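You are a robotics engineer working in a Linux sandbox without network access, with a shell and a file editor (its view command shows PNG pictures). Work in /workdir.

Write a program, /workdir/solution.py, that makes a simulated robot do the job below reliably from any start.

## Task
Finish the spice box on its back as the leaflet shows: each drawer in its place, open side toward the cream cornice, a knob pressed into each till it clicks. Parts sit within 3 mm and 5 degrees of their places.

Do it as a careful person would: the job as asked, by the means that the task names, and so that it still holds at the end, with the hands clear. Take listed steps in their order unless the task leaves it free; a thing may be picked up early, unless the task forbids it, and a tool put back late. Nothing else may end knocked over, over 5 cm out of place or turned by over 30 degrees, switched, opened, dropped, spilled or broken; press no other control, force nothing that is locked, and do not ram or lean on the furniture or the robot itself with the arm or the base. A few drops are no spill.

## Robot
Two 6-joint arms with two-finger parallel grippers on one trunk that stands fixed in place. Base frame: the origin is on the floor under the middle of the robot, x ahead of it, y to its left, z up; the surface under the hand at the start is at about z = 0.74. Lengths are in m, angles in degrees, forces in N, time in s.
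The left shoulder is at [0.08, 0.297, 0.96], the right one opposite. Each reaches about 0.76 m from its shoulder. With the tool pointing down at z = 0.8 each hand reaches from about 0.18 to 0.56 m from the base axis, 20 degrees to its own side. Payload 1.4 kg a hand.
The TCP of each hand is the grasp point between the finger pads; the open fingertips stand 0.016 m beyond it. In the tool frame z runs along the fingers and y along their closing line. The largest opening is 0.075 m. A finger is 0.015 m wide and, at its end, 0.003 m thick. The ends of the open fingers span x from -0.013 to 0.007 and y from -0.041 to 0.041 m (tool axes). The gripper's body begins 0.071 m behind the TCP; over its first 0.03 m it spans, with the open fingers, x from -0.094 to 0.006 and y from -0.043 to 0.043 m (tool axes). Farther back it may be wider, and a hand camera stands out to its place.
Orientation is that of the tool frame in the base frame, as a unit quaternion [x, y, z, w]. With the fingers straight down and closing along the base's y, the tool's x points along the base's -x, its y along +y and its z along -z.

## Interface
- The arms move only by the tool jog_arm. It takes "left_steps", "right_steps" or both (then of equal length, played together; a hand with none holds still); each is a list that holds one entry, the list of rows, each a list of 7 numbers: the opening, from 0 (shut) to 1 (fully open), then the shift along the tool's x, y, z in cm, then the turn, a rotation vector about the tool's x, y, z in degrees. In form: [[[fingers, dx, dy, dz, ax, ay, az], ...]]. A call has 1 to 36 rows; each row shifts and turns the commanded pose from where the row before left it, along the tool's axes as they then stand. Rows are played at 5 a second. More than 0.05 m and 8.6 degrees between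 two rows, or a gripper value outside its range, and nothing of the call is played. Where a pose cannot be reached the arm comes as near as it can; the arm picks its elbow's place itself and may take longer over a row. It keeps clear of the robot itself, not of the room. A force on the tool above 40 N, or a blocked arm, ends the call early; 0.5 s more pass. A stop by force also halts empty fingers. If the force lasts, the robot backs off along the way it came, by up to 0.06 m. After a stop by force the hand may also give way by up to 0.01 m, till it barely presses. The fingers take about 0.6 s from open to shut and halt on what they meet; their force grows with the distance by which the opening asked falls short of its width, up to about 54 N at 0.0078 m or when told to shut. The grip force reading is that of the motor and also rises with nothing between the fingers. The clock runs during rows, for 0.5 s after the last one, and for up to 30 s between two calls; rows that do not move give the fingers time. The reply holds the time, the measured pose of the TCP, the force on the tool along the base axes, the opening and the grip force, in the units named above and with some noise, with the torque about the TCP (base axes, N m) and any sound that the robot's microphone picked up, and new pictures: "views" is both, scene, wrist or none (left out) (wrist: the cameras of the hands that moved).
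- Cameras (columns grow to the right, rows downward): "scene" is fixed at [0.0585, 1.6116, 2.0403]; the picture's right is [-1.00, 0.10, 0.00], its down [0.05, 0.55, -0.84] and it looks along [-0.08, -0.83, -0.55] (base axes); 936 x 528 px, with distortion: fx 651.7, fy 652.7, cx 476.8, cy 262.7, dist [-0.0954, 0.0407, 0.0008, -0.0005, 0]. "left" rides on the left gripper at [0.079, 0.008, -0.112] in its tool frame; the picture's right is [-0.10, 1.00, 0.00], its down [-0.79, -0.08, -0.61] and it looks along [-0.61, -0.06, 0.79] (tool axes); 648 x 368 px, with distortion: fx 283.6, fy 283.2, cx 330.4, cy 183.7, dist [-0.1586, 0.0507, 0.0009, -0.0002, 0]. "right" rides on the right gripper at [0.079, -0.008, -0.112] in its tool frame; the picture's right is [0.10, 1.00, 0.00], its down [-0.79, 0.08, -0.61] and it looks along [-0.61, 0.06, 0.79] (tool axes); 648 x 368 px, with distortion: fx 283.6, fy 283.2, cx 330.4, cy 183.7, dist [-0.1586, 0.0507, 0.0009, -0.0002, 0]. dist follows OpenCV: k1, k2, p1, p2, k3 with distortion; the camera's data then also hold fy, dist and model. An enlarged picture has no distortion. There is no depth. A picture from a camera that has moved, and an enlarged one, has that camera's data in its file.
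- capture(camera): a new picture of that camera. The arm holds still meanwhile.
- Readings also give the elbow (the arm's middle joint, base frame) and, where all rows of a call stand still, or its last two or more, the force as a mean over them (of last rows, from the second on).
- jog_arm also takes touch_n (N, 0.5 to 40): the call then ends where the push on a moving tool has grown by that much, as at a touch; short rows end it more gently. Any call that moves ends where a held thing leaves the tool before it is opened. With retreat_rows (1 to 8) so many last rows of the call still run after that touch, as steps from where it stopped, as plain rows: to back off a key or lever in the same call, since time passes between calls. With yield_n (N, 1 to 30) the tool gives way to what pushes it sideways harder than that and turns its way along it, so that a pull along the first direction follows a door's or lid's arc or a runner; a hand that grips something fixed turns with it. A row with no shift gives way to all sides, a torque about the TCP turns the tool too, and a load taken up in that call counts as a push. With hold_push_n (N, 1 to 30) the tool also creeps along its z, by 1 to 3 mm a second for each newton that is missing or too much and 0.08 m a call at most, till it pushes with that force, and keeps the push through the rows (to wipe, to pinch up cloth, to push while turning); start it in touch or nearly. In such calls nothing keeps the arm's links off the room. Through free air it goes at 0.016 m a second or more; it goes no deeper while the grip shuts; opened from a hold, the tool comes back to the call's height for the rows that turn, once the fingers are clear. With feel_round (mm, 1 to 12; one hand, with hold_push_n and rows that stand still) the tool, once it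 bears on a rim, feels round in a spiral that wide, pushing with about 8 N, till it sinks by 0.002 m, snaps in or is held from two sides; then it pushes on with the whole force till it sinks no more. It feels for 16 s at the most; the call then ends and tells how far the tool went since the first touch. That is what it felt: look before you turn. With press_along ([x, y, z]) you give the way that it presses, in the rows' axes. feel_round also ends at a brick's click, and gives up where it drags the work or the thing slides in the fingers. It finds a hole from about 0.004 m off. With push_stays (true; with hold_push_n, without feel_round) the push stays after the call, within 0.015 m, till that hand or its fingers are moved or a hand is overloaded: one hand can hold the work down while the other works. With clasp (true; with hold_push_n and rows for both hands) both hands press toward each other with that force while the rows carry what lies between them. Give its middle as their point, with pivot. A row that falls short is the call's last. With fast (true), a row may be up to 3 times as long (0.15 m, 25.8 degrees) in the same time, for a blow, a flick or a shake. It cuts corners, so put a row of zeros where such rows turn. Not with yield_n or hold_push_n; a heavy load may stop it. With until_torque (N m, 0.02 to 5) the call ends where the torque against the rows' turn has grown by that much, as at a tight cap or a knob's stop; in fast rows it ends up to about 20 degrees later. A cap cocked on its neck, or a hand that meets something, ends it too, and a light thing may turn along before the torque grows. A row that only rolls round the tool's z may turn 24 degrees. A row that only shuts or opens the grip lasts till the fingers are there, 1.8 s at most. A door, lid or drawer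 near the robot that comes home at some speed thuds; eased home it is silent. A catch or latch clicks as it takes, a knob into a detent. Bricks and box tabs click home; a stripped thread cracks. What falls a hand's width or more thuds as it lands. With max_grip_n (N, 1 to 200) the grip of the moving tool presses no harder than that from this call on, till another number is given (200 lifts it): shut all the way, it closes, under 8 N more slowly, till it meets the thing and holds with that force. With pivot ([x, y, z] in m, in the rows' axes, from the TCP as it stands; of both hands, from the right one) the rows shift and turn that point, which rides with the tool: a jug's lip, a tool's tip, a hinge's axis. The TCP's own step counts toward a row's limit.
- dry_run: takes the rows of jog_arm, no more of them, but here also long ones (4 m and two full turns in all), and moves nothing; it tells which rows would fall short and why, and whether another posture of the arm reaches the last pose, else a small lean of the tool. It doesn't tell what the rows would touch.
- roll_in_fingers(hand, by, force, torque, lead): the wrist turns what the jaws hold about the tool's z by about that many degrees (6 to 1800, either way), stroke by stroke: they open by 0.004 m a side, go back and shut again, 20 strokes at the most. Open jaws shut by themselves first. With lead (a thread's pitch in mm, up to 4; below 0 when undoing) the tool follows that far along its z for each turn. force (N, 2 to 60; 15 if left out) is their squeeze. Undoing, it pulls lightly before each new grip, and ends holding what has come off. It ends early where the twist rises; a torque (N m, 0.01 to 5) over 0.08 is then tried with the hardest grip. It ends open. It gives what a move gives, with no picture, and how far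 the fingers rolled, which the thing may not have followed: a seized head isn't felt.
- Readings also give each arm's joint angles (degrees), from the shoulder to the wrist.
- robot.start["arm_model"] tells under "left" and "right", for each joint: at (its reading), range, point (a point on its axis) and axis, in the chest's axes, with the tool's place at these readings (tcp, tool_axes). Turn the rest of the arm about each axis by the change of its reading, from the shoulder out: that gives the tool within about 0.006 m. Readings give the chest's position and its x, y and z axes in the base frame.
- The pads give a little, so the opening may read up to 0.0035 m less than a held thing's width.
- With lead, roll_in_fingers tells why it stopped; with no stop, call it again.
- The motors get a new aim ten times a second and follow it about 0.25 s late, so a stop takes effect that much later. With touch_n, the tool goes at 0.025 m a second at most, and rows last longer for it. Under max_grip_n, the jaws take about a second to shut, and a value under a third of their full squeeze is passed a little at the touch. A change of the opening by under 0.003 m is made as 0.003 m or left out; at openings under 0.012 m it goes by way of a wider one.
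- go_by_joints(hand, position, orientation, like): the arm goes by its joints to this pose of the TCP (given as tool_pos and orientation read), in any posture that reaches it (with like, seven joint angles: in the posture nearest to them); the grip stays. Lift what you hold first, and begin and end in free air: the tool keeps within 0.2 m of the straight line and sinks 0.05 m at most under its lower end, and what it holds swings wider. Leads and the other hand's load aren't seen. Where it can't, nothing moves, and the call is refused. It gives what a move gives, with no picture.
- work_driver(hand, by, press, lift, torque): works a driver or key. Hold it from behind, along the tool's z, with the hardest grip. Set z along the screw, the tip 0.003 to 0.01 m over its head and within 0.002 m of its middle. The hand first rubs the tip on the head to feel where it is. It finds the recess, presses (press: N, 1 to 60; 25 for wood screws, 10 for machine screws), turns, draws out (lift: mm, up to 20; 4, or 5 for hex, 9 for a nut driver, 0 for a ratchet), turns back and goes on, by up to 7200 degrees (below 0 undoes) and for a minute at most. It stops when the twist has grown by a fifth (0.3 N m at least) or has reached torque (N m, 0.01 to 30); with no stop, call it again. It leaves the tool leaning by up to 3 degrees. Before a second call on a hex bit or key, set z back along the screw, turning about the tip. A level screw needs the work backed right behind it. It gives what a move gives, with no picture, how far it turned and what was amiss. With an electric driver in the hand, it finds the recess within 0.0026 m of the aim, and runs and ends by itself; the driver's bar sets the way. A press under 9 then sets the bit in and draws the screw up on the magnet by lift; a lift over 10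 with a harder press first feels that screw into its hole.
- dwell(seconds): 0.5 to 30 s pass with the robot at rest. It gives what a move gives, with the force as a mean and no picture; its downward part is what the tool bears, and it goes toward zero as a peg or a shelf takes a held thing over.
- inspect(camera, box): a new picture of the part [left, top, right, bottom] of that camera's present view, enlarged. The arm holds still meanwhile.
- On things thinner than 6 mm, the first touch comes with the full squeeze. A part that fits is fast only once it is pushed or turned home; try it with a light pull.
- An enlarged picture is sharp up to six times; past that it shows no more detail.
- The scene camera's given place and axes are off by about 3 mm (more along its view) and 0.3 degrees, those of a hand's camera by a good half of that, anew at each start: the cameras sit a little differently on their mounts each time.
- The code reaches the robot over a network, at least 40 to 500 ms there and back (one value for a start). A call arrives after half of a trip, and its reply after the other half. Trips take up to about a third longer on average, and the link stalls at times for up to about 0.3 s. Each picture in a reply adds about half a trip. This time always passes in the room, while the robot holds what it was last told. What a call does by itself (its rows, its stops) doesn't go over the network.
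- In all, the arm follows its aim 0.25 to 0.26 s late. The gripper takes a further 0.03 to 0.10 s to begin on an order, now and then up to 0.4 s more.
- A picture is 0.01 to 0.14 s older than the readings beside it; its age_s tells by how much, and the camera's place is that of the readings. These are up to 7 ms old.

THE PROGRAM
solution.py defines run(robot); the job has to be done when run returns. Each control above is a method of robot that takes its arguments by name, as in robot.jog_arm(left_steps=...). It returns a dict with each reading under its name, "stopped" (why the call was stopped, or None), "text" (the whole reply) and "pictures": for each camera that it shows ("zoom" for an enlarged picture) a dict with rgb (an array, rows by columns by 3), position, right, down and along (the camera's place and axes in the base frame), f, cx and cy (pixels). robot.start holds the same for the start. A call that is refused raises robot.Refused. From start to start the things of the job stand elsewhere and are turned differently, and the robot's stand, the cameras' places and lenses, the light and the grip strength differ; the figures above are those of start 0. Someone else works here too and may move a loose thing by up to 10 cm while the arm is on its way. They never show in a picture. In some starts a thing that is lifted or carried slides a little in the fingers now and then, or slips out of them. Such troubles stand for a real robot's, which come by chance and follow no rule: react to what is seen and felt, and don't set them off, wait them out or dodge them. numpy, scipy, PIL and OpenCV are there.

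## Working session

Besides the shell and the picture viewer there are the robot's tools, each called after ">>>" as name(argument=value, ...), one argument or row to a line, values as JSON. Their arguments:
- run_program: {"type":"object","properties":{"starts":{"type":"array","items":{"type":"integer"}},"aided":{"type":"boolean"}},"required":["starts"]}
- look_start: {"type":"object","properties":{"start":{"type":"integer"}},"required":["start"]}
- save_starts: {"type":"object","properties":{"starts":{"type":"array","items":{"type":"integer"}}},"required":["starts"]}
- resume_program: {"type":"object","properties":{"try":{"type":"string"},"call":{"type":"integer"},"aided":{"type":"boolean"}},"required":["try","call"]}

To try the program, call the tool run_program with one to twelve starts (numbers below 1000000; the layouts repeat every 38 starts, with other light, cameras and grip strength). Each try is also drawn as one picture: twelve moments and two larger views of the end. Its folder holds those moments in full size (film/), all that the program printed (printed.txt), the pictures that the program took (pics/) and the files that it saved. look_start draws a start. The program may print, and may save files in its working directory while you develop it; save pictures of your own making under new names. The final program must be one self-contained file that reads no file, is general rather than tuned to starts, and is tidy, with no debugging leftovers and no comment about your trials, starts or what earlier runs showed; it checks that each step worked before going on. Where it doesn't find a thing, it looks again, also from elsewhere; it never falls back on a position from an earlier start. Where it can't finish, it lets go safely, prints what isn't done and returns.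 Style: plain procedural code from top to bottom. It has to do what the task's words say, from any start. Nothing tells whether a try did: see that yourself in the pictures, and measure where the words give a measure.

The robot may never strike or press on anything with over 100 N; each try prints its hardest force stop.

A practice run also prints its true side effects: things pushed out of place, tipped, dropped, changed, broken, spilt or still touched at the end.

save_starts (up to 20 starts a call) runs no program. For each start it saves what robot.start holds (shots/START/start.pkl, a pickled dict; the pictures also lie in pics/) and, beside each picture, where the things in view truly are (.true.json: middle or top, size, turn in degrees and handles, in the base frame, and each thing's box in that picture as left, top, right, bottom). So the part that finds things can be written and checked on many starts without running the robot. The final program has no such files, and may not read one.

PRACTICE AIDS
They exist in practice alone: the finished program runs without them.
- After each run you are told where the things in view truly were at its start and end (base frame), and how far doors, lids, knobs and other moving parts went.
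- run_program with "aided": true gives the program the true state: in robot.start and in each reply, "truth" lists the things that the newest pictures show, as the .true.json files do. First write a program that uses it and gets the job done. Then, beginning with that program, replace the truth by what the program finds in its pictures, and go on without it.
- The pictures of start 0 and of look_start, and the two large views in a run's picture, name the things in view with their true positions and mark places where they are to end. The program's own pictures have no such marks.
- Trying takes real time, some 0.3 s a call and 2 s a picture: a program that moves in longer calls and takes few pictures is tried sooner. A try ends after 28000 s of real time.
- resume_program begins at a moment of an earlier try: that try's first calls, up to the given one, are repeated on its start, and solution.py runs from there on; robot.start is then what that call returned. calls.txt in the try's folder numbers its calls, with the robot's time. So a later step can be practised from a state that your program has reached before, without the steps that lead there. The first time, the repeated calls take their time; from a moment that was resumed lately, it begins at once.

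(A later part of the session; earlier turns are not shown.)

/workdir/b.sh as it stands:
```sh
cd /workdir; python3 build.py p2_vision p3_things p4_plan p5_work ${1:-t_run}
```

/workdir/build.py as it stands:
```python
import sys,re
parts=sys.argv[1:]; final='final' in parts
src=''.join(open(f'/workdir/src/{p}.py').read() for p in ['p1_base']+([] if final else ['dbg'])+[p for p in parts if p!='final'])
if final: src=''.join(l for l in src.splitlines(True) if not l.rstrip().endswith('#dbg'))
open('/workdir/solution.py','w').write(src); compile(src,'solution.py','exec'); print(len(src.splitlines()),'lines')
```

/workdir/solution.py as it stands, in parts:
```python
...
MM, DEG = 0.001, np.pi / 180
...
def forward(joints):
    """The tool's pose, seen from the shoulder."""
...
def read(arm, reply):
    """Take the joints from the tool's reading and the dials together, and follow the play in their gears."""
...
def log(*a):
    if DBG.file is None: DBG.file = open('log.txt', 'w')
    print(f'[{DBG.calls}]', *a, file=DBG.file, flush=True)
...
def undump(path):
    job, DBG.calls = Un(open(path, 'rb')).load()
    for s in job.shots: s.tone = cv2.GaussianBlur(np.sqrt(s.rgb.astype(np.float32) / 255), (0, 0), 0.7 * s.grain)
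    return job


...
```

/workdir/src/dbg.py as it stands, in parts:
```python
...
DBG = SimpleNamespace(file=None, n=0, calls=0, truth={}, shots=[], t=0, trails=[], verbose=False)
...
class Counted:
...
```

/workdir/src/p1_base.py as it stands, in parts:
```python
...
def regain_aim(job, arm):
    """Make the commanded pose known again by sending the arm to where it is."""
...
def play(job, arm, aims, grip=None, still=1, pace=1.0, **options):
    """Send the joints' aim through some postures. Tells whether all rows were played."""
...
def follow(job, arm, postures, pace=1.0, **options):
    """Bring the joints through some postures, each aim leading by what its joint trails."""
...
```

```bash
cd /workdir; cat runs/018_start1/log.txt runs/018_start1/printed.txt
```

```text
[80] [38.8, 56.5, 0.0, 36.5, 74.2, 69.0, -49.0] [0.442, 0.0436, 0.9109] [0.692, -0.69, -0.171, -0.124] [0.2469, -0.15, 1.1061] [ 38.77  56.73  36.16  74.48  21.04 -49.04] [-2.2, -1.7, -0.9]
[81] [38.8, 56.5, 0.0, 36.5, 74.2, 69.0, -49.0] [0.4421, 0.0436, 0.9109] [0.692, -0.69, -0.171, -0.124] [0.2469, -0.15, 1.1061] [ 38.77  56.77  36.07  74.52  21.04 -49.04] [-2.4, -1.1, -0.6]
[82] [38.8, 56.5, 0.0, 36.5, 74.2, 69.0, -49.0] [0.4421, 0.0437, 0.9109] [0.692, -0.69, -0.171, -0.124] [0.2469, -0.1489, 1.1059] [ 38.78  56.81  36.01  74.54  21.04 -49.03] [-2.4, -1.0, -1.5]
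[83] [38.8, 56.6, 0.0, 36.5, 74.2, 69.0, -49.0] [0.4421, 0.0437, 0.9109] [0.692, -0.69, -0.171, -0.124] [0.2469, -0.1489, 1.1059] [ 38.78  56.81  36.01  74.54  21.04 -49.03] [-2.2, -1.2, -1.1]
[84] [38.8, 56.6, 0.0, 36.5, 74.2, 69.0, -49.0] [0.4421, 0.0437, 0.9109] [0.692, -0.69, -0.171, -0.124] [0.2468, -0.1489, 1.1049] [ 38.78  56.81  36.01  74.54  21.04 -49.03] [-2.6, -1.1, -1.3]
[85] [38.8, 56.6, 0.0, 36.5, 74.2, 69.0, -49.0] [0.4421, 0.0437, 0.911] [0.692, -0.69, -0.171, -0.124] [0.2468, -0.1489, 1.1049] [ 38.78  56.82  35.96  74.58  21.04 -49.03] [-1.9, -2.3, -0.8]
[86] [38.8, 56.6, 0.0, 36.4, 74.2, 69.0, -49.0] [0.4421, 0.0437, 0.911] [0.692, -0.69, -0.17, -0.125] [0.2468, -0.1489, 1.1049] [ 38.81  56.5   36.56  74.16  20.92 -48.99] [-1.8, -1.7, -1.3]
[87] [38.8, 56.6, 0.0, 36.4, 74.2, 69.0, -49.0] [0.4421, 0.0437, 0.911] [0.692, -0.69, -0.17, -0.125] [0.2468, -0.1489, 1.1049] [ 38.81  56.5   36.56  74.16  20.92 -48.99] [-1.5, -1.3, -0.6]
[87] zero rows
[88] [38.8, 56.6, 0.0, 36.4, 74.3, 69.0, -49.0] [0.4422, 0.0438, 0.911] [0.692, -0.69, -0.17, -0.125] [0.2468, -0.1489, 1.1049] [ 38.81  56.58  36.41  74.22  20.92 -48.98] [-2.4, -0.1, -1.4]
[89] [38.8, 56.6, 0.0, 36.4, 74.3, 69.0, -49.0] [0.4422, 0.0439, 0.911] [0.692, -0.69, -0.17, -0.125] [0.2468, -0.1489, 1.1049] [ 38.82  56.61  36.35  74.25  20.92 -48.98] [-1.2, -0.7, -0.9]
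[90] [38.8, 56.6, 0.0, 36.3, 74.3, 69.0, -49.0] [0.4423, 0.0439, 0.9112] [0.692, -0.69, -0.17, -0.125] [0.2468, -0.1489, 1.1049] [ 38.81  56.68  36.18  74.36  20.92 -48.98] [-1.2, -0.9, -1.4]
[91] [38.8, 56.6, 0.0, 36.3, 74.3, 69.0, -49.0] [0.4423, 0.0439, 0.9112] [0.692, -0.69, -0.17, -0.125] [0.2468, -0.1489, 1.1049] [ 38.81  56.68  36.18  74.36  20.92 -48.98] [-0.7, -1.3, -0.5]
[92] [38.8, 56.6, 0.0, 36.3, 74.3, 69.0, -49.0] [0.4423, 0.044, 0.9112] [0.692, -0.69, -0.17, -0.125] [0.2468, -0.1489, 1.1049] [ 38.82  56.71  36.12  74.38  20.92 -48.97] [-0.7, -0.6, -0.5]
[93] [38.8, 56.7, 0.0, 36.3, 74.3, 69.0, -49.0] [0.4424, 0.044, 0.9111] [0.692, -0.69, -0.17, -0.125] [0.2468, -0.1489, 1.1049] [ 38.81  56.75  36.07  74.39  20.92 -48.98] [-0.8, -1.1, 0.2]
[94] [38.8, 56.7, 0.0, 36.2, 74.3, 69.0, -49.0] [0.4424, 0.044, 0.9111] [0.692, -0.69, -0.17, -0.125] [0.2468, -0.1489, 1.1049] [ 38.81  56.75  36.07  74.39  20.92 -48.98] [-0.2, -0.6, 0.0]
[95] [38.8, 56.7, 0.0, 36.2, 74.3, 69.0, -49.0] [0.4424, 0.044, 0.9111] [0.692, -0.69, -0.17, -0.125] [0.248, -0.1489, 1.1048] [ 38.81  56.75  36.07  74.39  20.92 -48.98] [-0.9, -0.8, -0.8]
[95] aim = joints
[97] [38.8, 56.9, 0.0, 35.7, 74.5, 69.0, -49.0] [0.4427, 0.0441, 0.9114] [0.692, -0.69, -0.171, -0.126] [0.2481, -0.149, 1.104] [ 38.76  56.71  36.11  74.31  21.06 -49.  ] [-3.5, -2.8, -0.8]
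[99] [38.8, 56.9, 0.0, 35.6, 74.6, 69.0, -49.0] [0.4429, 0.0443, 0.9116] [0.692, -0.69, -0.17, -0.126] [0.2481, -0.149, 1.104] [ 38.8   56.85  35.78  74.47  20.93 -48.97] [-2.6, -2.0, -1.3]
[101] [38.8, 56.9, 0.0, 35.6, 74.5, 69.0, -49.0] [0.443, 0.0444, 0.9118] [0.692, -0.69, -0.17, -0.126] [0.2481, -0.149, 1.104] [ 38.8   56.95  35.54  74.61  20.93 -48.97] [-2.8, -2.2, -0.7]
[103] [38.8, 56.9, 0.0, 35.7, 74.5, 69.0, -49.0] [0.443, 0.0445, 0.9118] [0.692, -0.69, -0.17, -0.126] [0.2481, -0.149, 1.104] [ 38.81  56.99  35.47  74.64  20.93 -48.96] [-1.8, -0.8, -0.7]
[105] [38.8, 56.9, 0.0, 35.6, 74.5, 69.0, -49.0] [0.4433, 0.0447, 0.9117] [0.692, -0.69, -0.17, -0.127] [0.2481, -0.149, 1.104] [ 38.81  56.9   35.68  74.4   20.94 -48.94] [-1.9, -0.7, -1.2]
[107] [38.8, 57.0, 0.0, 35.3, 74.6, 69.0, -49.0] [0.4435, 0.0449, 0.9119] [0.692, -0.69, -0.171, -0.127] [0.2481, -0.149, 1.104] [ 38.77  57.12  35.23  74.66  21.06 -48.97] [-1.7, -1.4, -0.8]
[109] [38.8, 57.1, 0.0, 35.3, 74.6, 69.0, -49.0] [0.4436, 0.045, 0.9121] [0.692, -0.69, -0.171, -0.127] [0.2481, -0.149, 1.104] [ 38.77  57.22  34.99  74.8   21.06 -48.97] [-2.1, -0.6, -0.7]
[111] [38.8, 57.2, 0.0, 35.0, 74.7, 69.0, -49.0] [0.4436, 0.0452, 0.9125] [0.692, -0.69, -0.17, -0.128] [0.248, -0.1491, 1.1032] [ 38.82  57.01  35.3   74.55  20.94 -48.9 ] [-2.5, -2.3, -2.0]
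time: 307.0
left_tool_pos: [0.2747, 0.5152, 1.0512]
left_orientation: [-0.374, 0.911, 0.067, 0.162]
left_ft_force: [0.4, -0.1, 0.2]
left_mean force: [-0.13, 0.12, -0.09]
left_moment: [-0.01, -0.02, -0.08]
left_gripper_width: 0.075
left_gripper_force: 0.1
left_joint angles: [-45.0, -0.1, 0.0, 88.3, 71.7, 90.0, -0.3]
left_elbow: [0.074, 0.3139, 1.2242]
right_tool_pos: [0.4436, 0.0452, 0.9125]
right_orientation: [0.692, -0.69, -0.17, -0.128]
right_ft_force: [-2.5, -2.3, -2.0]
right_mean force: [-2.83, -1.78, -1.27]
right_moment: [-0.01, 0.0, -0.01]
right_gripper_width: 0.0451
right_gripper_force: 58.8
right_joint angles: [38.8, 57.2, 0.0, 35.0, 74.7, 69.0, -49.0]
right_elbow: [0.248, -0.1491, 1.1032]
chest position: [0.0002, 0.0001, 0.96]
chest axes: [[1.0, 0.0, 0.0], [0.0, 1.0, 0.0], [0.0, 0.0, 1.0]]
```

```bash
cd /workdir/dev; python3 - <<'E'
from show import *
import re
job=undump('../runs/009_start1/ready.pkl'); a=job.arms[1]
for l in open('../runs/018_start1/log.txt'):
    g=re.findall(r'\[([^\]]*)\]',l)
    if len(g)<5: continue
    v=[eval('['+x+']') for x in g[1:4]]
    read(a,{'right_joint angles':v[0],'right_tool_pos':v[1],'right_orientation':v[2],'right_gripper_width':0,'right_ft_force':[0,0,0],'text':''})
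    print(v[0],a.joints/DEG,(forward(np.array([v[0][0],v[0][1],v[0][3],v[0][4],90-v[0][5],v[0][6]])*DEG)[:3,3]+a.shoulder-v[1])/MM)
E
diff <(grep -n "def read" -A16 ../runs/017_start1/solution.py | cut -d- -f2-) <(grep -n "def read" -A16 ../solution.py| cut -d- -f2-)
```

```text
[38.8, 56.5, 0.0, 36.5, 74.2, 69.0, -49.0] [ 38.78  56.54  36.52  74.22  21.01 -49.  ] [0.04 0.21 0.43]
[38.8, 56.5, 0.0, 36.5, 74.2, 69.0, -49.0] [ 38.78  56.54  36.51  74.21  21.01 -49.01] [-0.06  0.21  0.43]
[38.8, 56.5, 0.0, 36.5, 74.2, 69.0, -49.0] [ 38.78  56.55  36.5   74.2   21.01 -49.  ] [-0.06  0.11  0.43]
[38.8, 56.6, 0.0, 36.5, 74.2, 69.0, -49.0] [ 38.78  56.57  36.48  74.22  21.01 -49.  ] [-0.13  0.06 -0.43]
[38.8, 56.6, 0.0, 36.5, 74.2, 69.0, -49.0] [ 38.78  56.57  36.48  74.22  21.01 -49.  ] [-0.13  0.06 -0.43]
[38.8, 56.6, 0.0, 36.5, 74.2, 69.0, -49.0] [ 38.78  56.56  36.47  74.22  21.01 -49.  ] [-0.13  0.06 -0.53]
[38.8, 56.6, 0.0, 36.4, 74.2, 69.0, -49.0] [ 38.8   56.58  36.42  74.25  20.96 -49.  ] [ 0.13  0.27 -0.05]
[38.8, 56.6, 0.0, 36.4, 74.2, 69.0, -49.0] [ 38.8   56.58  36.42  74.25  20.96 -49.  ] [ 0.13  0.27 -0.05]
[38.8, 56.6, 0.0, 36.4, 74.3, 69.0, -49.0] [ 38.8   56.6   36.37  74.26  20.97 -49.  ] [-0.29 -0.09 -0.1 ]
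[38.8, 56.6, 0.0, 36.4, 74.3, 69.0, -49.0] [ 38.81  56.61  36.37  74.25  20.97 -49.  ] [-0.29 -0.19 -0.1 ]
[38.8, 56.6, 0.0, 36.3, 74.3, 69.0, -49.0] [ 38.8   56.62  36.29  74.28  20.96 -49.  ] [-0.13  0.02  0.18]
[38.8, 56.6, 0.0, 36.3, 74.3, 69.0, -49.0] [ 38.8   56.62  36.29  74.28  20.96 -49.  ] [-0.13  0.02  0.18]
[38.8, 56.6, 0.0, 36.3, 74.3, 69.0, -49.0] [ 38.81  56.63  36.29  74.27  20.97 -48.99] [-0.13 -0.08  0.18]
[38.8, 56.7, 0.0, 36.3, 74.3, 69.0, -49.0] [ 38.8   56.66  36.25  74.28  20.97 -48.99] [-0.3  -0.14 -0.58]
[38.8, 56.7, 0.0, 36.2, 74.3, 69.0, -49.0] [ 38.8   56.69  36.2   74.31  20.97 -48.99] [-0.03  0.08 -0.11]
[38.8, 56.7, 0.0, 36.2, 74.3, 69.0, -49.0] [ 38.8   56.69  36.2   74.31  20.97 -48.99] [-0.03  0.08 -0.11]
[38.8, 56.9, 0.0, 35.7, 74.5, 69.0, -49.0] [ 38.77  56.89  35.75  74.55  21.02 -49.  ] [0.19 0.4  0.16]
[38.8, 56.9, 0.0, 35.6, 74.6, 69.0, -49.0] [ 38.79  56.93  35.62  74.59  20.97 -49.  ] [-0.07  0.15  0.39]
[38.8, 56.9, 0.0, 35.6, 74.5, 69.0, -49.0] [ 38.79  56.91  35.63  74.55  20.97 -48.98] [0.15 0.31 0.24]
[38.8, 56.9, 0.0, 35.7, 74.5, 69.0, -49.0] [ 38.8   56.88  35.68  74.5   20.97 -48.98] [-0.11 -0.   -0.24]
[38.8, 56.9, 0.0, 35.6, 74.5, 69.0, -49.0] [ 38.8   56.94  35.6   74.47  20.97 -48.98] [-0.15  0.01  0.34]
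[38.8, 57.0, 0.0, 35.3, 74.6, 69.0, -49.0] [ 38.78  57.06  35.32  74.59  21.03 -48.98] [0.04 0.12 0.66]
[38.8, 57.1, 0.0, 35.3, 74.6, 69.0, -49.0] [ 38.78  57.07  35.27  74.6   21.03 -48.97] [-0.12 -0.03 -0.4 ]
[38.8, 57.2, 0.0, 35.0, 74.7, 69.0, -49.0] [ 38.81  57.16  35.02  74.74  20.98 -48.96] [ 0.27  0.08 -0.28]
```

```bash
cd /workdir; cat > src/t_step.py <<'E'


def run(robot):
    robot = Counted(robot)
    job = undump('/workdir/runs/009_start1/ready.pkl')
    DBG.calls = 78
    job.robot = robot
    arm = job.arms[1]
    read(arm, robot.start)
    regain_aim(job, arm)
    arm.grip = 0
    for base in (arm.joints.copy(), np.array([38, 36, 64, 62, 18, -40]) * DEG):
      follow(job, arm, base, still=2)
      base = arm.joints.copy()
      for d in ((0, -0.5, 1, -0.5, 0, 0), (0, 0, 1, 0, 0, 0), (0, 1, 0, 0, 0, 0), (0, 0, 0, 1, 0, 0)):
        log(d)
        for s in (0, 0, 0.25, 0.5, 0, -0.25, -0.5, 0):
            play(job, arm, base + np.array(d) * s * DEG, still=10)
            mf = [l for l in arm.text.split('\n') if l.startswith(('right_mean', 'right_mom', 'right_joint a'))]
            log('  ', s, (arm.joints - base) / DEG, (arm.aim - base) / DEG, mf)
E
bash b.sh t_step
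```

```text
1624 lines
```

>>> resume_program(
  try="009_start1",
  call=78,
)

```text
start 1: the program ran to its end; ended at 389 s after 67 calls; force stops 0; side effects: spice blue is still touched; picture: runs/019_start1/film.png
truly, at the start (base frame, m): blue spice drawer middle [0.531, -0.234, 0.784], turned 167.0 degrees; teal spice drawer middle [0.362, 0.311, 0.784], turned 46.0 degrees; green spice drawer middle [0.314, -0.371, 0.784], turned 21.0 degrees; yellow spice drawer middle [0.259, 0.282, 0.784], turned -35.0 degrees; purple spice drawer middle [0.489, -0.326, 0.784], turned -114.0 degrees; orange spice drawer middle [0.453, 0.161, 0.784], turned 91.0 degrees; cream spice drawer middle [0.469, 0.349, 0.784], turned -62.0 degrees; wooden peg knob middle [0.349, 0.138, 0.758], turned 32.0 degrees; wooden peg knob middle [0.363, -0.226, 0.758], turned 53.0 degrees; wooden peg knob middle [0.222, -0.117, 0.758], turned 152.0 degrees; wooden peg knob middle [0.58, 0.081, 0.749], turned -117.0 degrees; wooden peg knob middle [0.237, -0.061, 0.758], turned -151.0 degrees; wooden peg knob middle [0.26, -0.257, 0.758], turned -178.0 degrees; wooden peg knob middle [0.426, -0.393, 0.758], turned 82.0 degrees; spice box middle [0.428, -0.028, 0.791], turned -90.0 degrees; spice box work board middle [0.385, -0.028, 0.75], turned -90.0 degrees
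truly, at the end (base frame, m): blue spice drawer middle [0.41, 0.017, 0.913], turned -99.0 degrees; teal spice drawer middle [0.362, 0.311, 0.784], turned 46.0 degrees; green spice drawer middle [0.314, -0.371, 0.784], turned 21.0 degrees; yellow spice drawer middle [0.259, 0.282, 0.784], turned -35.0 degrees; purple spice drawer middle [0.489, -0.326, 0.784], turned -114.0 degrees; orange spice drawer middle [0.453, 0.161, 0.784], turned 91.0 degrees; cream spice drawer middle [0.469, 0.349, 0.784], turned -62.0 degrees; wooden peg knob middle [0.349, 0.138, 0.758], turned 32.0 degrees; wooden peg knob middle [0.363, -0.226, 0.758], turned 53.0 degrees; wooden peg knob middle [0.222, -0.117, 0.758], turned 152.0 degrees; wooden peg knob middle [0.58, 0.081, 0.749], turned -117.0 degrees; wooden peg knob middle [0.237, -0.061, 0.758], turned -151.0 degrees; wooden peg knob middle [0.26, -0.257, 0.758], turned -178.0 degrees; wooden peg knob middle [0.426, -0.393, 0.758], turned 82.0 degrees; spice box middle [0.428, -0.028, 0.791], turned -90.0 degrees; spice box work board middle [0.385, -0.028, 0.75], turned -90.0 degrees
```

```bash
cd /workdir; sed 's/right_//g' runs/019_start1/log.txt
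```

```text
[80] (0, -0.5, 1, -0.5, 0, 0)
[81]    0 [-0.02  0.01 -0.01 -0.01 -0.   -0.01] [-0.01  0.02 -0.04  0.03  0.   -0.01] ['mean force: [-1.7, -1.52, -0.92]', 'moment: [0.02, -0.01, 0.0]', 'joint angles: [38.8, 56.5, 0.0, 36.5, 74.2, 69.0, -49.0]']
[82]    0 [-0.01  0.02 -0.05  0.    0.   -0.  ] [-0.01  0.02 -0.04  0.03  0.   -0.01] ['mean force: [-1.77, -1.23, -0.95]', 'moment: [0.03, -0.01, 0.01]', 'joint angles: [38.8, 56.6, 0.0, 36.5, 74.2, 69.0, -49.0]']
[83]    0.25 [-0.    0.04 -0.1   0.01 -0.05 -0.  ] [ 0.   -0.1   0.21 -0.11  0.    0.  ] ['mean force: [-1.79, -1.06, -0.83]', 'moment: [0.02, -0.02, -0.02]', 'joint angles: [38.8, 56.6, 0.0, 36.4, 74.2, 69.0, -49.0]']
[84]    0.5 [-0.    0.04 -0.1   0.01 -0.05 -0.  ] [ 0.   -0.26  0.52 -0.26  0.    0.  ] ['mean force: [-1.52, -1.31, -0.8]', 'moment: [0.0, -0.01, 0.01]', 'joint angles: [38.8, 56.6, 0.0, 36.4, 74.2, 69.0, -49.0]']
[85]    0 [ 0.    0.06 -0.15  0.04 -0.05 -0.01] [-0.01  0.02 -0.04  0.03  0.   -0.01] ['mean force: [-1.69, -1.11, -0.97]', 'moment: [0.03, -0.02, 0.0]', 'joint angles: [38.8, 56.6, 0.0, 36.4, 74.3, 69.0, -49.0]']
[86]    -0.25 [ 0.    0.05 -0.15  0.04 -0.05 -0.  ] [ 0.    0.13 -0.28  0.14  0.    0.  ] ['mean force: [-1.45, -1.11, -0.79]', 'moment: [0.01, -0.02, 0.01]', 'joint angles: [38.8, 56.6, 0.0, 36.4, 74.3, 69.0, -49.0]']
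[87]    -0.5 [-0.    0.06 -0.16  0.03 -0.05 -0.01] [-0.    0.26 -0.52  0.27  0.   -0.  ] ['mean force: [-1.5, -0.92, -0.81]', 'moment: [0.03, -0.04, -0.02]', 'joint angles: [38.8, 56.6, 0.0, 36.4, 74.3, 69.0, -49.0]']
[88]    0 [-0.    0.14 -0.32  0.1  -0.05 -0.  ] [-0.01  0.02 -0.04  0.03  0.   -0.01] ['mean force: [-2.46, -1.8, -1.35]', 'moment: [0.04, -0.02, -0.03]', 'joint angles: [38.8, 56.7, 0.0, 36.2, 74.3, 69.0, -49.0]']
[88] (0, 0, 1, 0, 0, 0)
[89]    0 [-0.03  0.15 -0.35  0.11  0.01 -0.01] [-0.01  0.02 -0.04  0.03  0.   -0.01] ['mean force: [-2.09, -1.51, -1.0]', 'moment: [0.0, -0.05, -0.05]', 'joint angles: [38.8, 56.7, 0.0, 36.2, 74.4, 69.0, -49.0]']
[90]    0 [-0.02  0.18 -0.42  0.15  0.01 -0.01] [-0.01  0.02 -0.04  0.03  0.   -0.01] ['mean force: [-2.01, -1.71, -1.06]', 'moment: [0.0, -0.03, -0.01]', 'joint angles: [38.8, 56.7, 0.0, 36.1, 74.4, 69.0, -49.0]']
[91]    0.25 [-0.02 -0.1   0.17 -0.17  0.01 -0.01] [-0.01 -0.01  0.25  0.    0.   -0.01] ['mean force: [1.59, 1.17, 0.42]', 'moment: [-0.04, 0.0, -0.01]', 'joint angles: [38.8, 56.4, 0.0, 36.7, 74.1, 69.0, -49.0]']
[92]    0.5 [-0.    0.11 -0.21  0.06 -0.05 -0.01] [ 0.    0.04  0.43  0.03 -0.    0.  ] ['mean force: [-0.97, -0.72, -0.54]', 'moment: [0.01, -0.02, -0.01]', 'joint angles: [38.8, 56.6, 0.0, 36.3, 74.3, 69.0, -49.0]']
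[93]    0 [-0.    0.05 -0.12 -0.01 -0.05 -0.  ] [ 0.   -0.02  0.03 -0.01  0.   -0.  ] ['mean force: [-0.53, -0.36, -0.53]', 'moment: [0.0, -0.03, -0.01]', 'joint angles: [38.8, 56.6, 0.0, 36.4, 74.2, 69.0, -49.0]']
[94]    -0.25 [-0.01  0.24 -0.52  0.2  -0.05 -0.  ] [ 0.   -0.01 -0.24 -0.   -0.    0.  ] ['mean force: [-2.31, -1.8, -1.45]', 'moment: [0.05, -0.01, 0.0]', 'joint angles: [38.8, 56.8, 0.0, 36.0, 74.4, 69.0, -49.0]']
[95]    -0.5 [-0.02 -0.01 -0.04 -0.08  0.01 -0.  ] [ 0.01 -0.02 -0.47 -0.02 -0.    0.01] ['mean force: [0.62, 0.42, -0.13]', 'moment: [0.0, 0.02, -0.04]', 'joint angles: [38.8, 56.5, 0.0, 36.5, 74.2, 69.0, -49.0]']
[96]    0 [ 0.   -0.04  0.07 -0.12 -0.05  0.  ] [ 0.   -0.01  0.02 -0.    0.   -0.  ] ['mean force: [1.02, 0.87, 0.29]', 'moment: [0.0, -0.01, -0.01]', 'joint angles: [38.8, 56.5, 0.0, 36.6, 74.1, 69.0, -49.0]']
[96] (0, 1, 0, 0, 0, 0)
[97]    0 [-0.   -0.03  0.08 -0.12 -0.05 -0.  ] [ 0.   -0.01  0.02 -0.    0.   -0.  ] ['mean force: [1.19, 0.79, 0.33]', 'moment: [-0.04, 0.01, -0.02]', 'joint angles: [38.8, 56.5, 0.0, 36.6, 74.1, 69.0, -49.0]']
[98]    0 [ 0.   -0.03  0.1  -0.11 -0.05 -0.  ] [ 0.   -0.01  0.02 -0.    0.   -0.  ] ['mean force: [0.92, 0.76, 0.32]', 'moment: [0.01, 0.02, 0.01]', 'joint angles: [38.8, 56.5, 0.0, 36.6, 74.1, 69.0, -49.0]']
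[99]    0.25 [-0.02  0.35 -0.62  0.29 -0.   -0.01] [-0.    0.24  0.01 -0.    0.   -0.  ] ['mean force: [-3.33, -2.42, -1.39]', 'moment: [0.02, -0.02, 0.0]', 'joint angles: [38.8, 56.9, 0.0, 35.9, 74.5, 69.0, -49.0]']
[100]    0.5 [-0.1   0.14 -0.17  0.02  0.01  0.03] [-0.    0.53 -0.06  0.04 -0.   -0.  ] ['mean force: [-0.67, -0.67, -0.23]', 'moment: [0.01, -0.01, -0.02]', 'joint angles: [38.7, 56.7, 0.0, 36.4, 74.3, 69.0, -49.0]']
[101]    0 [-0.07 -0.09  0.31 -0.22  0.02  0.04] [ 0.    0.01 -0.01  0.01  0.   -0.  ] ['mean force: [2.29, 2.04, 0.86]', 'moment: [-0.04, -0.01, 0.02]', 'joint angles: [38.7, 56.4, 0.0, 36.8, 74.0, 69.0, -49.0]']
[102]    -0.25 [-0.06  0.22 -0.34  0.13  0.01 -0.03] [ 0.01 -0.26  0.02 -0.01 -0.    0.  ] ['mean force: [-1.65, -1.22, -1.34]', 'moment: [0.04, -0.03, -0.03]', 'joint angles: [38.7, 56.7, 0.0, 36.2, 74.4, 69.0, -49.0]']
[103]    -0.5 [-0.02  0.04 -0.04 -0.04 -0.05 -0.02] [ 0.   -0.5  -0.   -0.01 -0.    0.  ] ['mean force: [0.67, 0.67, -0.5]', 'moment: [0.0, -0.03, 0.01]', 'joint angles: [38.8, 56.6, 0.0, 36.5, 74.2, 69.0, -49.0]']
[104]    0 [-0.04 -0.04  0.17 -0.11 -0.   -0.02] [ 0.    0.02 -0.04  0.02  0.   -0.  ] ['mean force: [2.01, 1.3, 0.47]', 'moment: [0.0, -0.07, -0.01]', 'joint angles: [38.8, 56.5, 0.0, 36.7, 74.1, 69.0, -49.0]']
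[104] (0, 0, 0, 1, 0, 0)
[105]    0 [-0.04  0.06 -0.02 -0.01 -0.   -0.02] [ 0.    0.02 -0.04  0.02  0.   -0.  ] ['mean force: [0.27, -0.05, -0.35]', 'moment: [0.03, -0.03, 0.0]', 'joint angles: [38.8, 56.6, 0.0, 36.5, 74.2, 69.0, -49.0]']
[106]    0 [-0.04  0.06 -0.02 -0.01 -0.   -0.02] [ 0.    0.02 -0.04  0.02  0.   -0.  ] ['mean force: [0.28, 0.1, -0.26]', 'moment: [-0.01, -0.01, -0.02]', 'joint angles: [38.8, 56.6, 0.0, 36.5, 74.2, 69.0, -49.0]']
[107]    0.25 [-0.03 -0.16  0.44 -0.24 -0.   -0.02] [-0.    0.    0.01  0.24  0.   -0.  ] ['mean force: [3.12, 2.3, 1.1]', 'moment: [0.0, 0.0, 0.03]', 'joint angles: [38.8, 56.4, 0.0, 37.0, 74.0, 69.0, -49.0]']
[108]    0.5 [-0.01  0.08 -0.03  0.04 -0.06 -0.03] [ 0.01  0.   -0.    0.5  -0.    0.01] ['mean force: [-0.61, -0.74, -0.59]', 'moment: [0.06, -0.03, 0.03]', 'joint angles: [38.8, 56.6, 0.0, 36.5, 74.3, 69.0, -49.0]']
[109]    0 [-0.01  0.13 -0.14  0.08 -0.06 -0.02] [ 0.    0.02 -0.04  0.02  0.   -0.  ] ['mean force: [-1.51, -1.1, -1.17]', 'moment: [0.0, -0.02, -0.02]', 'joint angles: [38.8, 56.7, 0.0, 36.4, 74.3, 69.0, -49.0]']
[110]    -0.25 [-0.02 -0.08  0.28 -0.16 -0.   -0.02] [-0.   -0.01  0.03 -0.26 -0.   -0.  ] ['mean force: [1.88, 1.28, 0.21]', 'moment: [-0.01, 0.02, -0.03]', 'joint angles: [38.8, 56.4, 0.0, 36.8, 74.1, 69.0, -49.0]']
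[111]    -0.5 [-0.01  0.03  0.09 -0.05 -0.06 -0.02] [ 0.   -0.03  0.04 -0.53 -0.    0.  ] ['mean force: [0.36, 0.28, -0.12]', 'moment: [0.0, 0.02, -0.01]', 'joint angles: [38.8, 56.5, 0.0, 36.6, 74.2, 69.0, -49.0]']
[112]    0 [-0.01  0.09 -0.04  0.03 -0.06 -0.02] [ 0.    0.02 -0.03  0.02  0.   -0.  ] ['mean force: [-0.92, -0.84, -0.86]', 'moment: [0.03, -0.02, 0.0]', 'joint angles: [38.8, 56.6, 0.0, 36.5, 74.3, 69.0, -49.0]']
[113] (0, -0.5, 1, -0.5, 0, 0)
[114]    0 [ 0.03  0.01 -0.03 -0.09 -0.01 -0.06] [-0.01  0.01 -0.    0.    0.   -0.01] ['mean force: [0.91, 0.75, 0.19]', 'moment: [0.01, 0.01, 0.0]', 'joint angles: [38.0, 35.8, 0.0, 65.0, 62.0, 72.2, -40.1]']
[115]    0 [ 0.01  0.02 -0.02 -0.09 -0.01  0.01] [-0.01  0.01 -0.    0.    0.   -0.01] ['mean force: [0.85, 0.81, 0.11]', 'moment: [0.0, 0.0, 0.02]', 'joint angles: [38.0, 35.8, 0.0, 65.0, 62.0, 72.2, -40.1]']
[116]    0.25 [ 0.    0.03 -0.01 -0.09 -0.02  0.  ] [-0.   -0.11  0.21 -0.09  0.   -0.01] ['mean force: [0.66, 0.57, 0.11]', 'moment: [0.0, -0.02, -0.01]', 'joint angles: [38.0, 35.8, 0.0, 65.0, 62.0, 72.2, -40.1]']
[117]    0.5 [ 0.    0.01  0.02 -0.07 -0.01 -0.03] [-0.   -0.23  0.47 -0.23  0.   -0.01] ['mean force: [1.37, 1.13, 0.19]', 'moment: [-0.01, -0.02, 0.01]', 'joint angles: [38.0, 35.7, 0.0, 65.0, 62.0, 72.2, -40.1]']
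[118]    0 [ 0.05  0.04 -0.01 -0.06 -0.01 -0.05] [-0.01  0.01 -0.    0.    0.   -0.01] ['mean force: [0.1, 0.01, -0.21]', 'moment: [0.0, 0.01, 0.01]', 'joint angles: [38.0, 35.8, 0.0, 65.0, 62.0, 72.2, -40.1]']
[119]    -0.25 [ 0.05  0.04 -0.01 -0.06 -0.01 -0.05] [-0.01  0.14 -0.27  0.14  0.   -0.01] ['mean force: [0.21, 0.19, -0.32]', 'moment: [0.0, -0.02, 0.01]', 'joint angles: [38.0, 35.8, 0.0, 65.0, 62.0, 72.2, -40.1]']
[120]    -0.5 [ 0.04  0.04 -0.01 -0.06 -0.01 -0.01] [ 0.    0.24 -0.5   0.26  0.   -0.  ] ['mean force: [0.1, 0.07, -0.16]', 'moment: [0.01, 0.0, 0.03]', 'joint angles: [38.0, 35.8, 0.0, 65.0, 62.0, 72.2, -40.1]']
[121]    0 [ 0.   -0.01  0.09 -0.1  -0.01 -0.04] [-0.01  0.01 -0.    0.    0.   -0.01] ['mean force: [1.37, 0.99, 0.24]', 'moment: [0.01, 0.0, 0.01]', 'joint angles: [38.0, 35.7, 0.0, 65.1, 62.0, 72.2, -40.1]']
[121] (0, 0, 1, 0, 0, 0)
[122]    0 [ 0.   -0.02  0.11 -0.09 -0.01 -0.04] [-0.01  0.01 -0.    0.    0.   -0.01] ['mean force: [1.44, 1.09, 0.43]', 'moment: [0.01, 0.02, 0.0]', 'joint angles: [38.0, 35.7, 0.0, 65.1, 62.0, 72.2, -40.1]']
[123]    0 [ 0.01 -0.01  0.16 -0.15 -0.01 -0.04] [-0.01  0.01 -0.    0.    0.   -0.01] ['mean force: [1.31, 1.05, 0.31]', 'moment: [-0.01, 0.01, -0.01]', 'joint angles: [38.0, 35.7, 0.0, 65.2, 62.0, 72.2, -40.1]']
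[124]    0.25 [-0.02 -0.01  0.18 -0.14 -0.02 -0.06] [ 0.    0.    0.23  0.02 -0.    0.01] ['mean force: [1.5, 1.02, 0.46]', 'moment: [0.0, 0.02, 0.0]', 'joint angles: [38.0, 35.7, 0.0, 65.2, 62.0, 72.2, -40.1]']
[125]    0.5 [ 0.04  0.03  0.16 -0.07 -0.06 -0.03] [ 0.    0.01  0.48  0.01 -0.   -0.  ] ['mean force: [0.28, 0.21, 0.03]', 'moment: [0.05, -0.01, 0.01]', 'joint angles: [38.0, 35.7, 0.0, 65.2, 62.1, 72.3, -40.1]']
[126]    0 [ 0.06  0.05  0.1  -0.04 -0.06 -0.02] [-0.01  0.01 -0.01  0.    0.   -0.01] ['mean force: [-0.44, -0.46, -0.68]', 'moment: [0.0, 0.01, -0.01]', 'joint angles: [38.0, 35.7, 0.0, 65.1, 62.1, 72.3, -40.1]']
[127]    -0.25 [-0.    0.01  0.17 -0.11 -0.02 -0.01] [-0.   -0.01 -0.23 -0.01  0.    0.  ] ['mean force: [0.78, 0.48, -0.15]', 'moment: [-0.01, 0.01, 0.0]', 'joint angles: [38.0, 35.7, 0.0, 65.2, 62.0, 72.2, -40.1]']
[128]    -0.5 [ 0.03  0.06  0.06 -0.06 -0.01 -0.04] [-0.   -0.01 -0.49 -0.01  0.    0.  ] ['mean force: [-1.05, -0.95, -1.04]', 'moment: [0.01, -0.02, 0.01]', 'joint angles: [38.0, 35.8, 0.0, 65.1, 62.1, 72.2, -40.1]']
[129]    0 [-0.01  0.07  0.04 -0.03 -0.07 -0.02] [-0.   -0.01  0.01  0.01  0.   -0.  ] ['mean force: [-0.66, -0.27, -0.53]', 'moment: [0.02, -0.01, -0.02]', 'joint angles: [38.0, 35.8, 0.0, 65.1, 62.1, 72.3, -40.1]']
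[129] (0, 1, 0, 0, 0, 0)
[130]    0 [-0.01  0.06  0.04 -0.02 -0.07 -0.02] [-0.   -0.01  0.01  0.01  0.   -0.  ] ['mean force: [-0.65, -0.34, -0.67]', 'moment: [0.05, -0.01, -0.04]', 'joint angles: [38.0, 35.8, 0.0, 65.1, 62.1, 72.3, -40.1]']
[131]    0 [-0.02  0.06  0.04 -0.02 -0.06 -0.02] [-0.   -0.01  0.01  0.01  0.   -0.  ] ['mean force: [-0.61, -0.38, -0.67]', 'moment: [0.01, -0.01, -0.01]', 'joint angles: [37.9, 35.8, 0.0, 65.1, 62.1, 72.3, -40.1]']
[132]    0.25 [ 0.01  0.02  0.16 -0.12 -0.07 -0.  ] [-0.    0.26 -0.02  0.01  0.   -0.  ] ['mean force: [0.92, 0.87, 0.63]', 'moment: [0.01, 0.03, -0.02]', 'joint angles: [38.0, 35.7, 0.0, 65.2, 62.0, 72.3, -40.1]']
[133]    0.5 [-0.05  0.1   0.07 -0.04 -0.06 -0.04] [ 0.    0.51 -0.02  0.02 -0.   -0.  ] ['mean force: [-1.28, -0.76, -0.64]', 'moment: [0.0, -0.02, 0.0]', 'joint angles: [37.9, 35.8, 0.0, 65.1, 62.1, 72.3, -40.1]']
[134]    0 [ 0.01  0.03  0.15 -0.07 -0.07 -0.05] [-0.   -0.   -0.    0.01  0.   -0.  ] ['mean force: [0.58, 0.42, -0.11]', 'moment: [-0.01, 0.0, 0.0]', 'joint angles: [38.0, 35.7, 0.0, 65.2, 62.1, 72.3, -40.1]']
[135]    -0.25 [ 0.02  0.    0.19 -0.1  -0.01 -0.04] [ 0.   -0.24 -0.01 -0.    0.    0.01] ['mean force: [1.66, 1.07, 0.32]', 'moment: [0.0, 0.01, -0.05]', 'joint angles: [38.0, 35.7, 0.0, 65.2, 62.0, 72.2, -40.1]']
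[136]    -0.5 [ 0.05  0.01  0.15 -0.06 -0.06 -0.02] [-0.01 -0.49 -0.02  0.01  0.   -0.  ] ['mean force: [0.45, 0.35, -0.49]', 'moment: [-0.03, -0.01, 0.01]', 'joint angles: [38.0, 35.7, 0.0, 65.2, 62.1, 72.3, -40.1]']
[137]    0 [ 0.06  0.04  0.11 -0.03 -0.06 -0.02] [-0.    0.   -0.01  0.02  0.   -0.  ] ['mean force: [-0.27, -0.37, -0.71]', 'moment: [0.07, 0.03, 0.0]', 'joint angles: [38.0, 35.7, 0.0, 65.1, 62.1, 72.3, -40.1]']
[137] (0, 0, 0, 1, 0, 0)
[138]    0 [ 0.06  0.04  0.11 -0.03 -0.06 -0.02] [-0.    0.   -0.01  0.02  0.   -0.  ] ['mean force: [-0.44, -0.36, -0.53]', 'moment: [-0.01, 0.0, 0.01]', 'joint angles: [38.0, 35.7, 0.0, 65.1, 62.1, 72.3, -40.1]']
[139]    0 [ 0.05  0.05  0.1  -0.04 -0.06 -0.03] [-0.    0.   -0.01  0.02  0.   -0.  ] ['mean force: [-0.4, -0.22, -0.46]', 'moment: [0.03, -0.07, -0.03]', 'joint angles: [38.0, 35.7, 0.0, 65.1, 62.1, 72.3, -40.1]']
[140]    0.25 [ 0.06  0.01  0.16 -0.06 -0.06 -0.02] [-0.    0.    0.    0.25  0.   -0.  ] ['mean force: [0.89, 0.7, -0.2]', 'moment: [0.04, -0.02, -0.02]', 'joint angles: [38.0, 35.7, 0.0, 65.2, 62.1, 72.3, -40.1]']
[141]    0.5 [ 0.06  0.05  0.09 -0.   -0.06 -0.02] [ 0.    0.01 -0.03  0.52 -0.   -0.  ] ['mean force: [-0.78, -0.58, -1.09]', 'moment: [0.03, -0.08, 0.02]', 'joint angles: [38.0, 35.8, 0.0, 65.1, 62.1, 72.3, -40.1]']
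[142]    0 [-0.01  0.06  0.08 -0.01 -0.07 -0.06] [-0.    0.   -0.01  0.01  0.   -0.  ] ['mean force: [-0.71, -0.37, -0.59]', 'moment: [0.0, -0.06, -0.02]', 'joint angles: [38.0, 35.8, 0.0, 65.1, 62.1, 72.3, -40.1]']
[143]    -0.25 [ 0.02  0.01  0.16 -0.06 -0.06 -0.05] [ 0.   -0.    0.01 -0.26 -0.    0.01] ['mean force: [1.18, 0.89, 0.18]', 'moment: [-0.01, 0.03, -0.04]', 'joint angles: [38.0, 35.7, 0.0, 65.2, 62.1, 72.3, -40.1]']
[144]    -0.5 [ 0.04  0.02  0.15 -0.07 -0.06 -0.03] [ 0.01  0.   -0.01 -0.5   0.    0.01] ['mean force: [0.19, 0.18, -0.06]', 'moment: [-0.04, 0.01, 0.02]', 'joint angles: [38.0, 35.7, 0.0, 65.2, 62.1, 72.3, -40.1]']
[145]    0 [-0.03  0.05  0.15  0.03 -0.06 -0.03] [-0.    0.   -0.01  0.01  0.   -0.  ] ['mean force: [-0.38, -0.15, -0.48]', 'moment: [0.0, 0.0, -0.02]', 'joint angles: [37.9, 35.8, 0.0, 65.1, 62.1, 72.3, -40.1]']
```

```bash
cd /workdir/src && wc -l *.py b.sh && cat b.sh build.py && cat p1_base.py
```

```text
   43 dbg.py
  437 p1_base.py
  307 p2_vision.py
  341 p3_things.py
  144 p4_plan.py
  332 p5_work.py
   26 t_feel.py
   33 t_ilc.py
   26 t_meas.py
   14 t_run.py
   20 t_step.py
   30 t_survey.py
 1753 totalwc: b.sh: No such file or directory
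```

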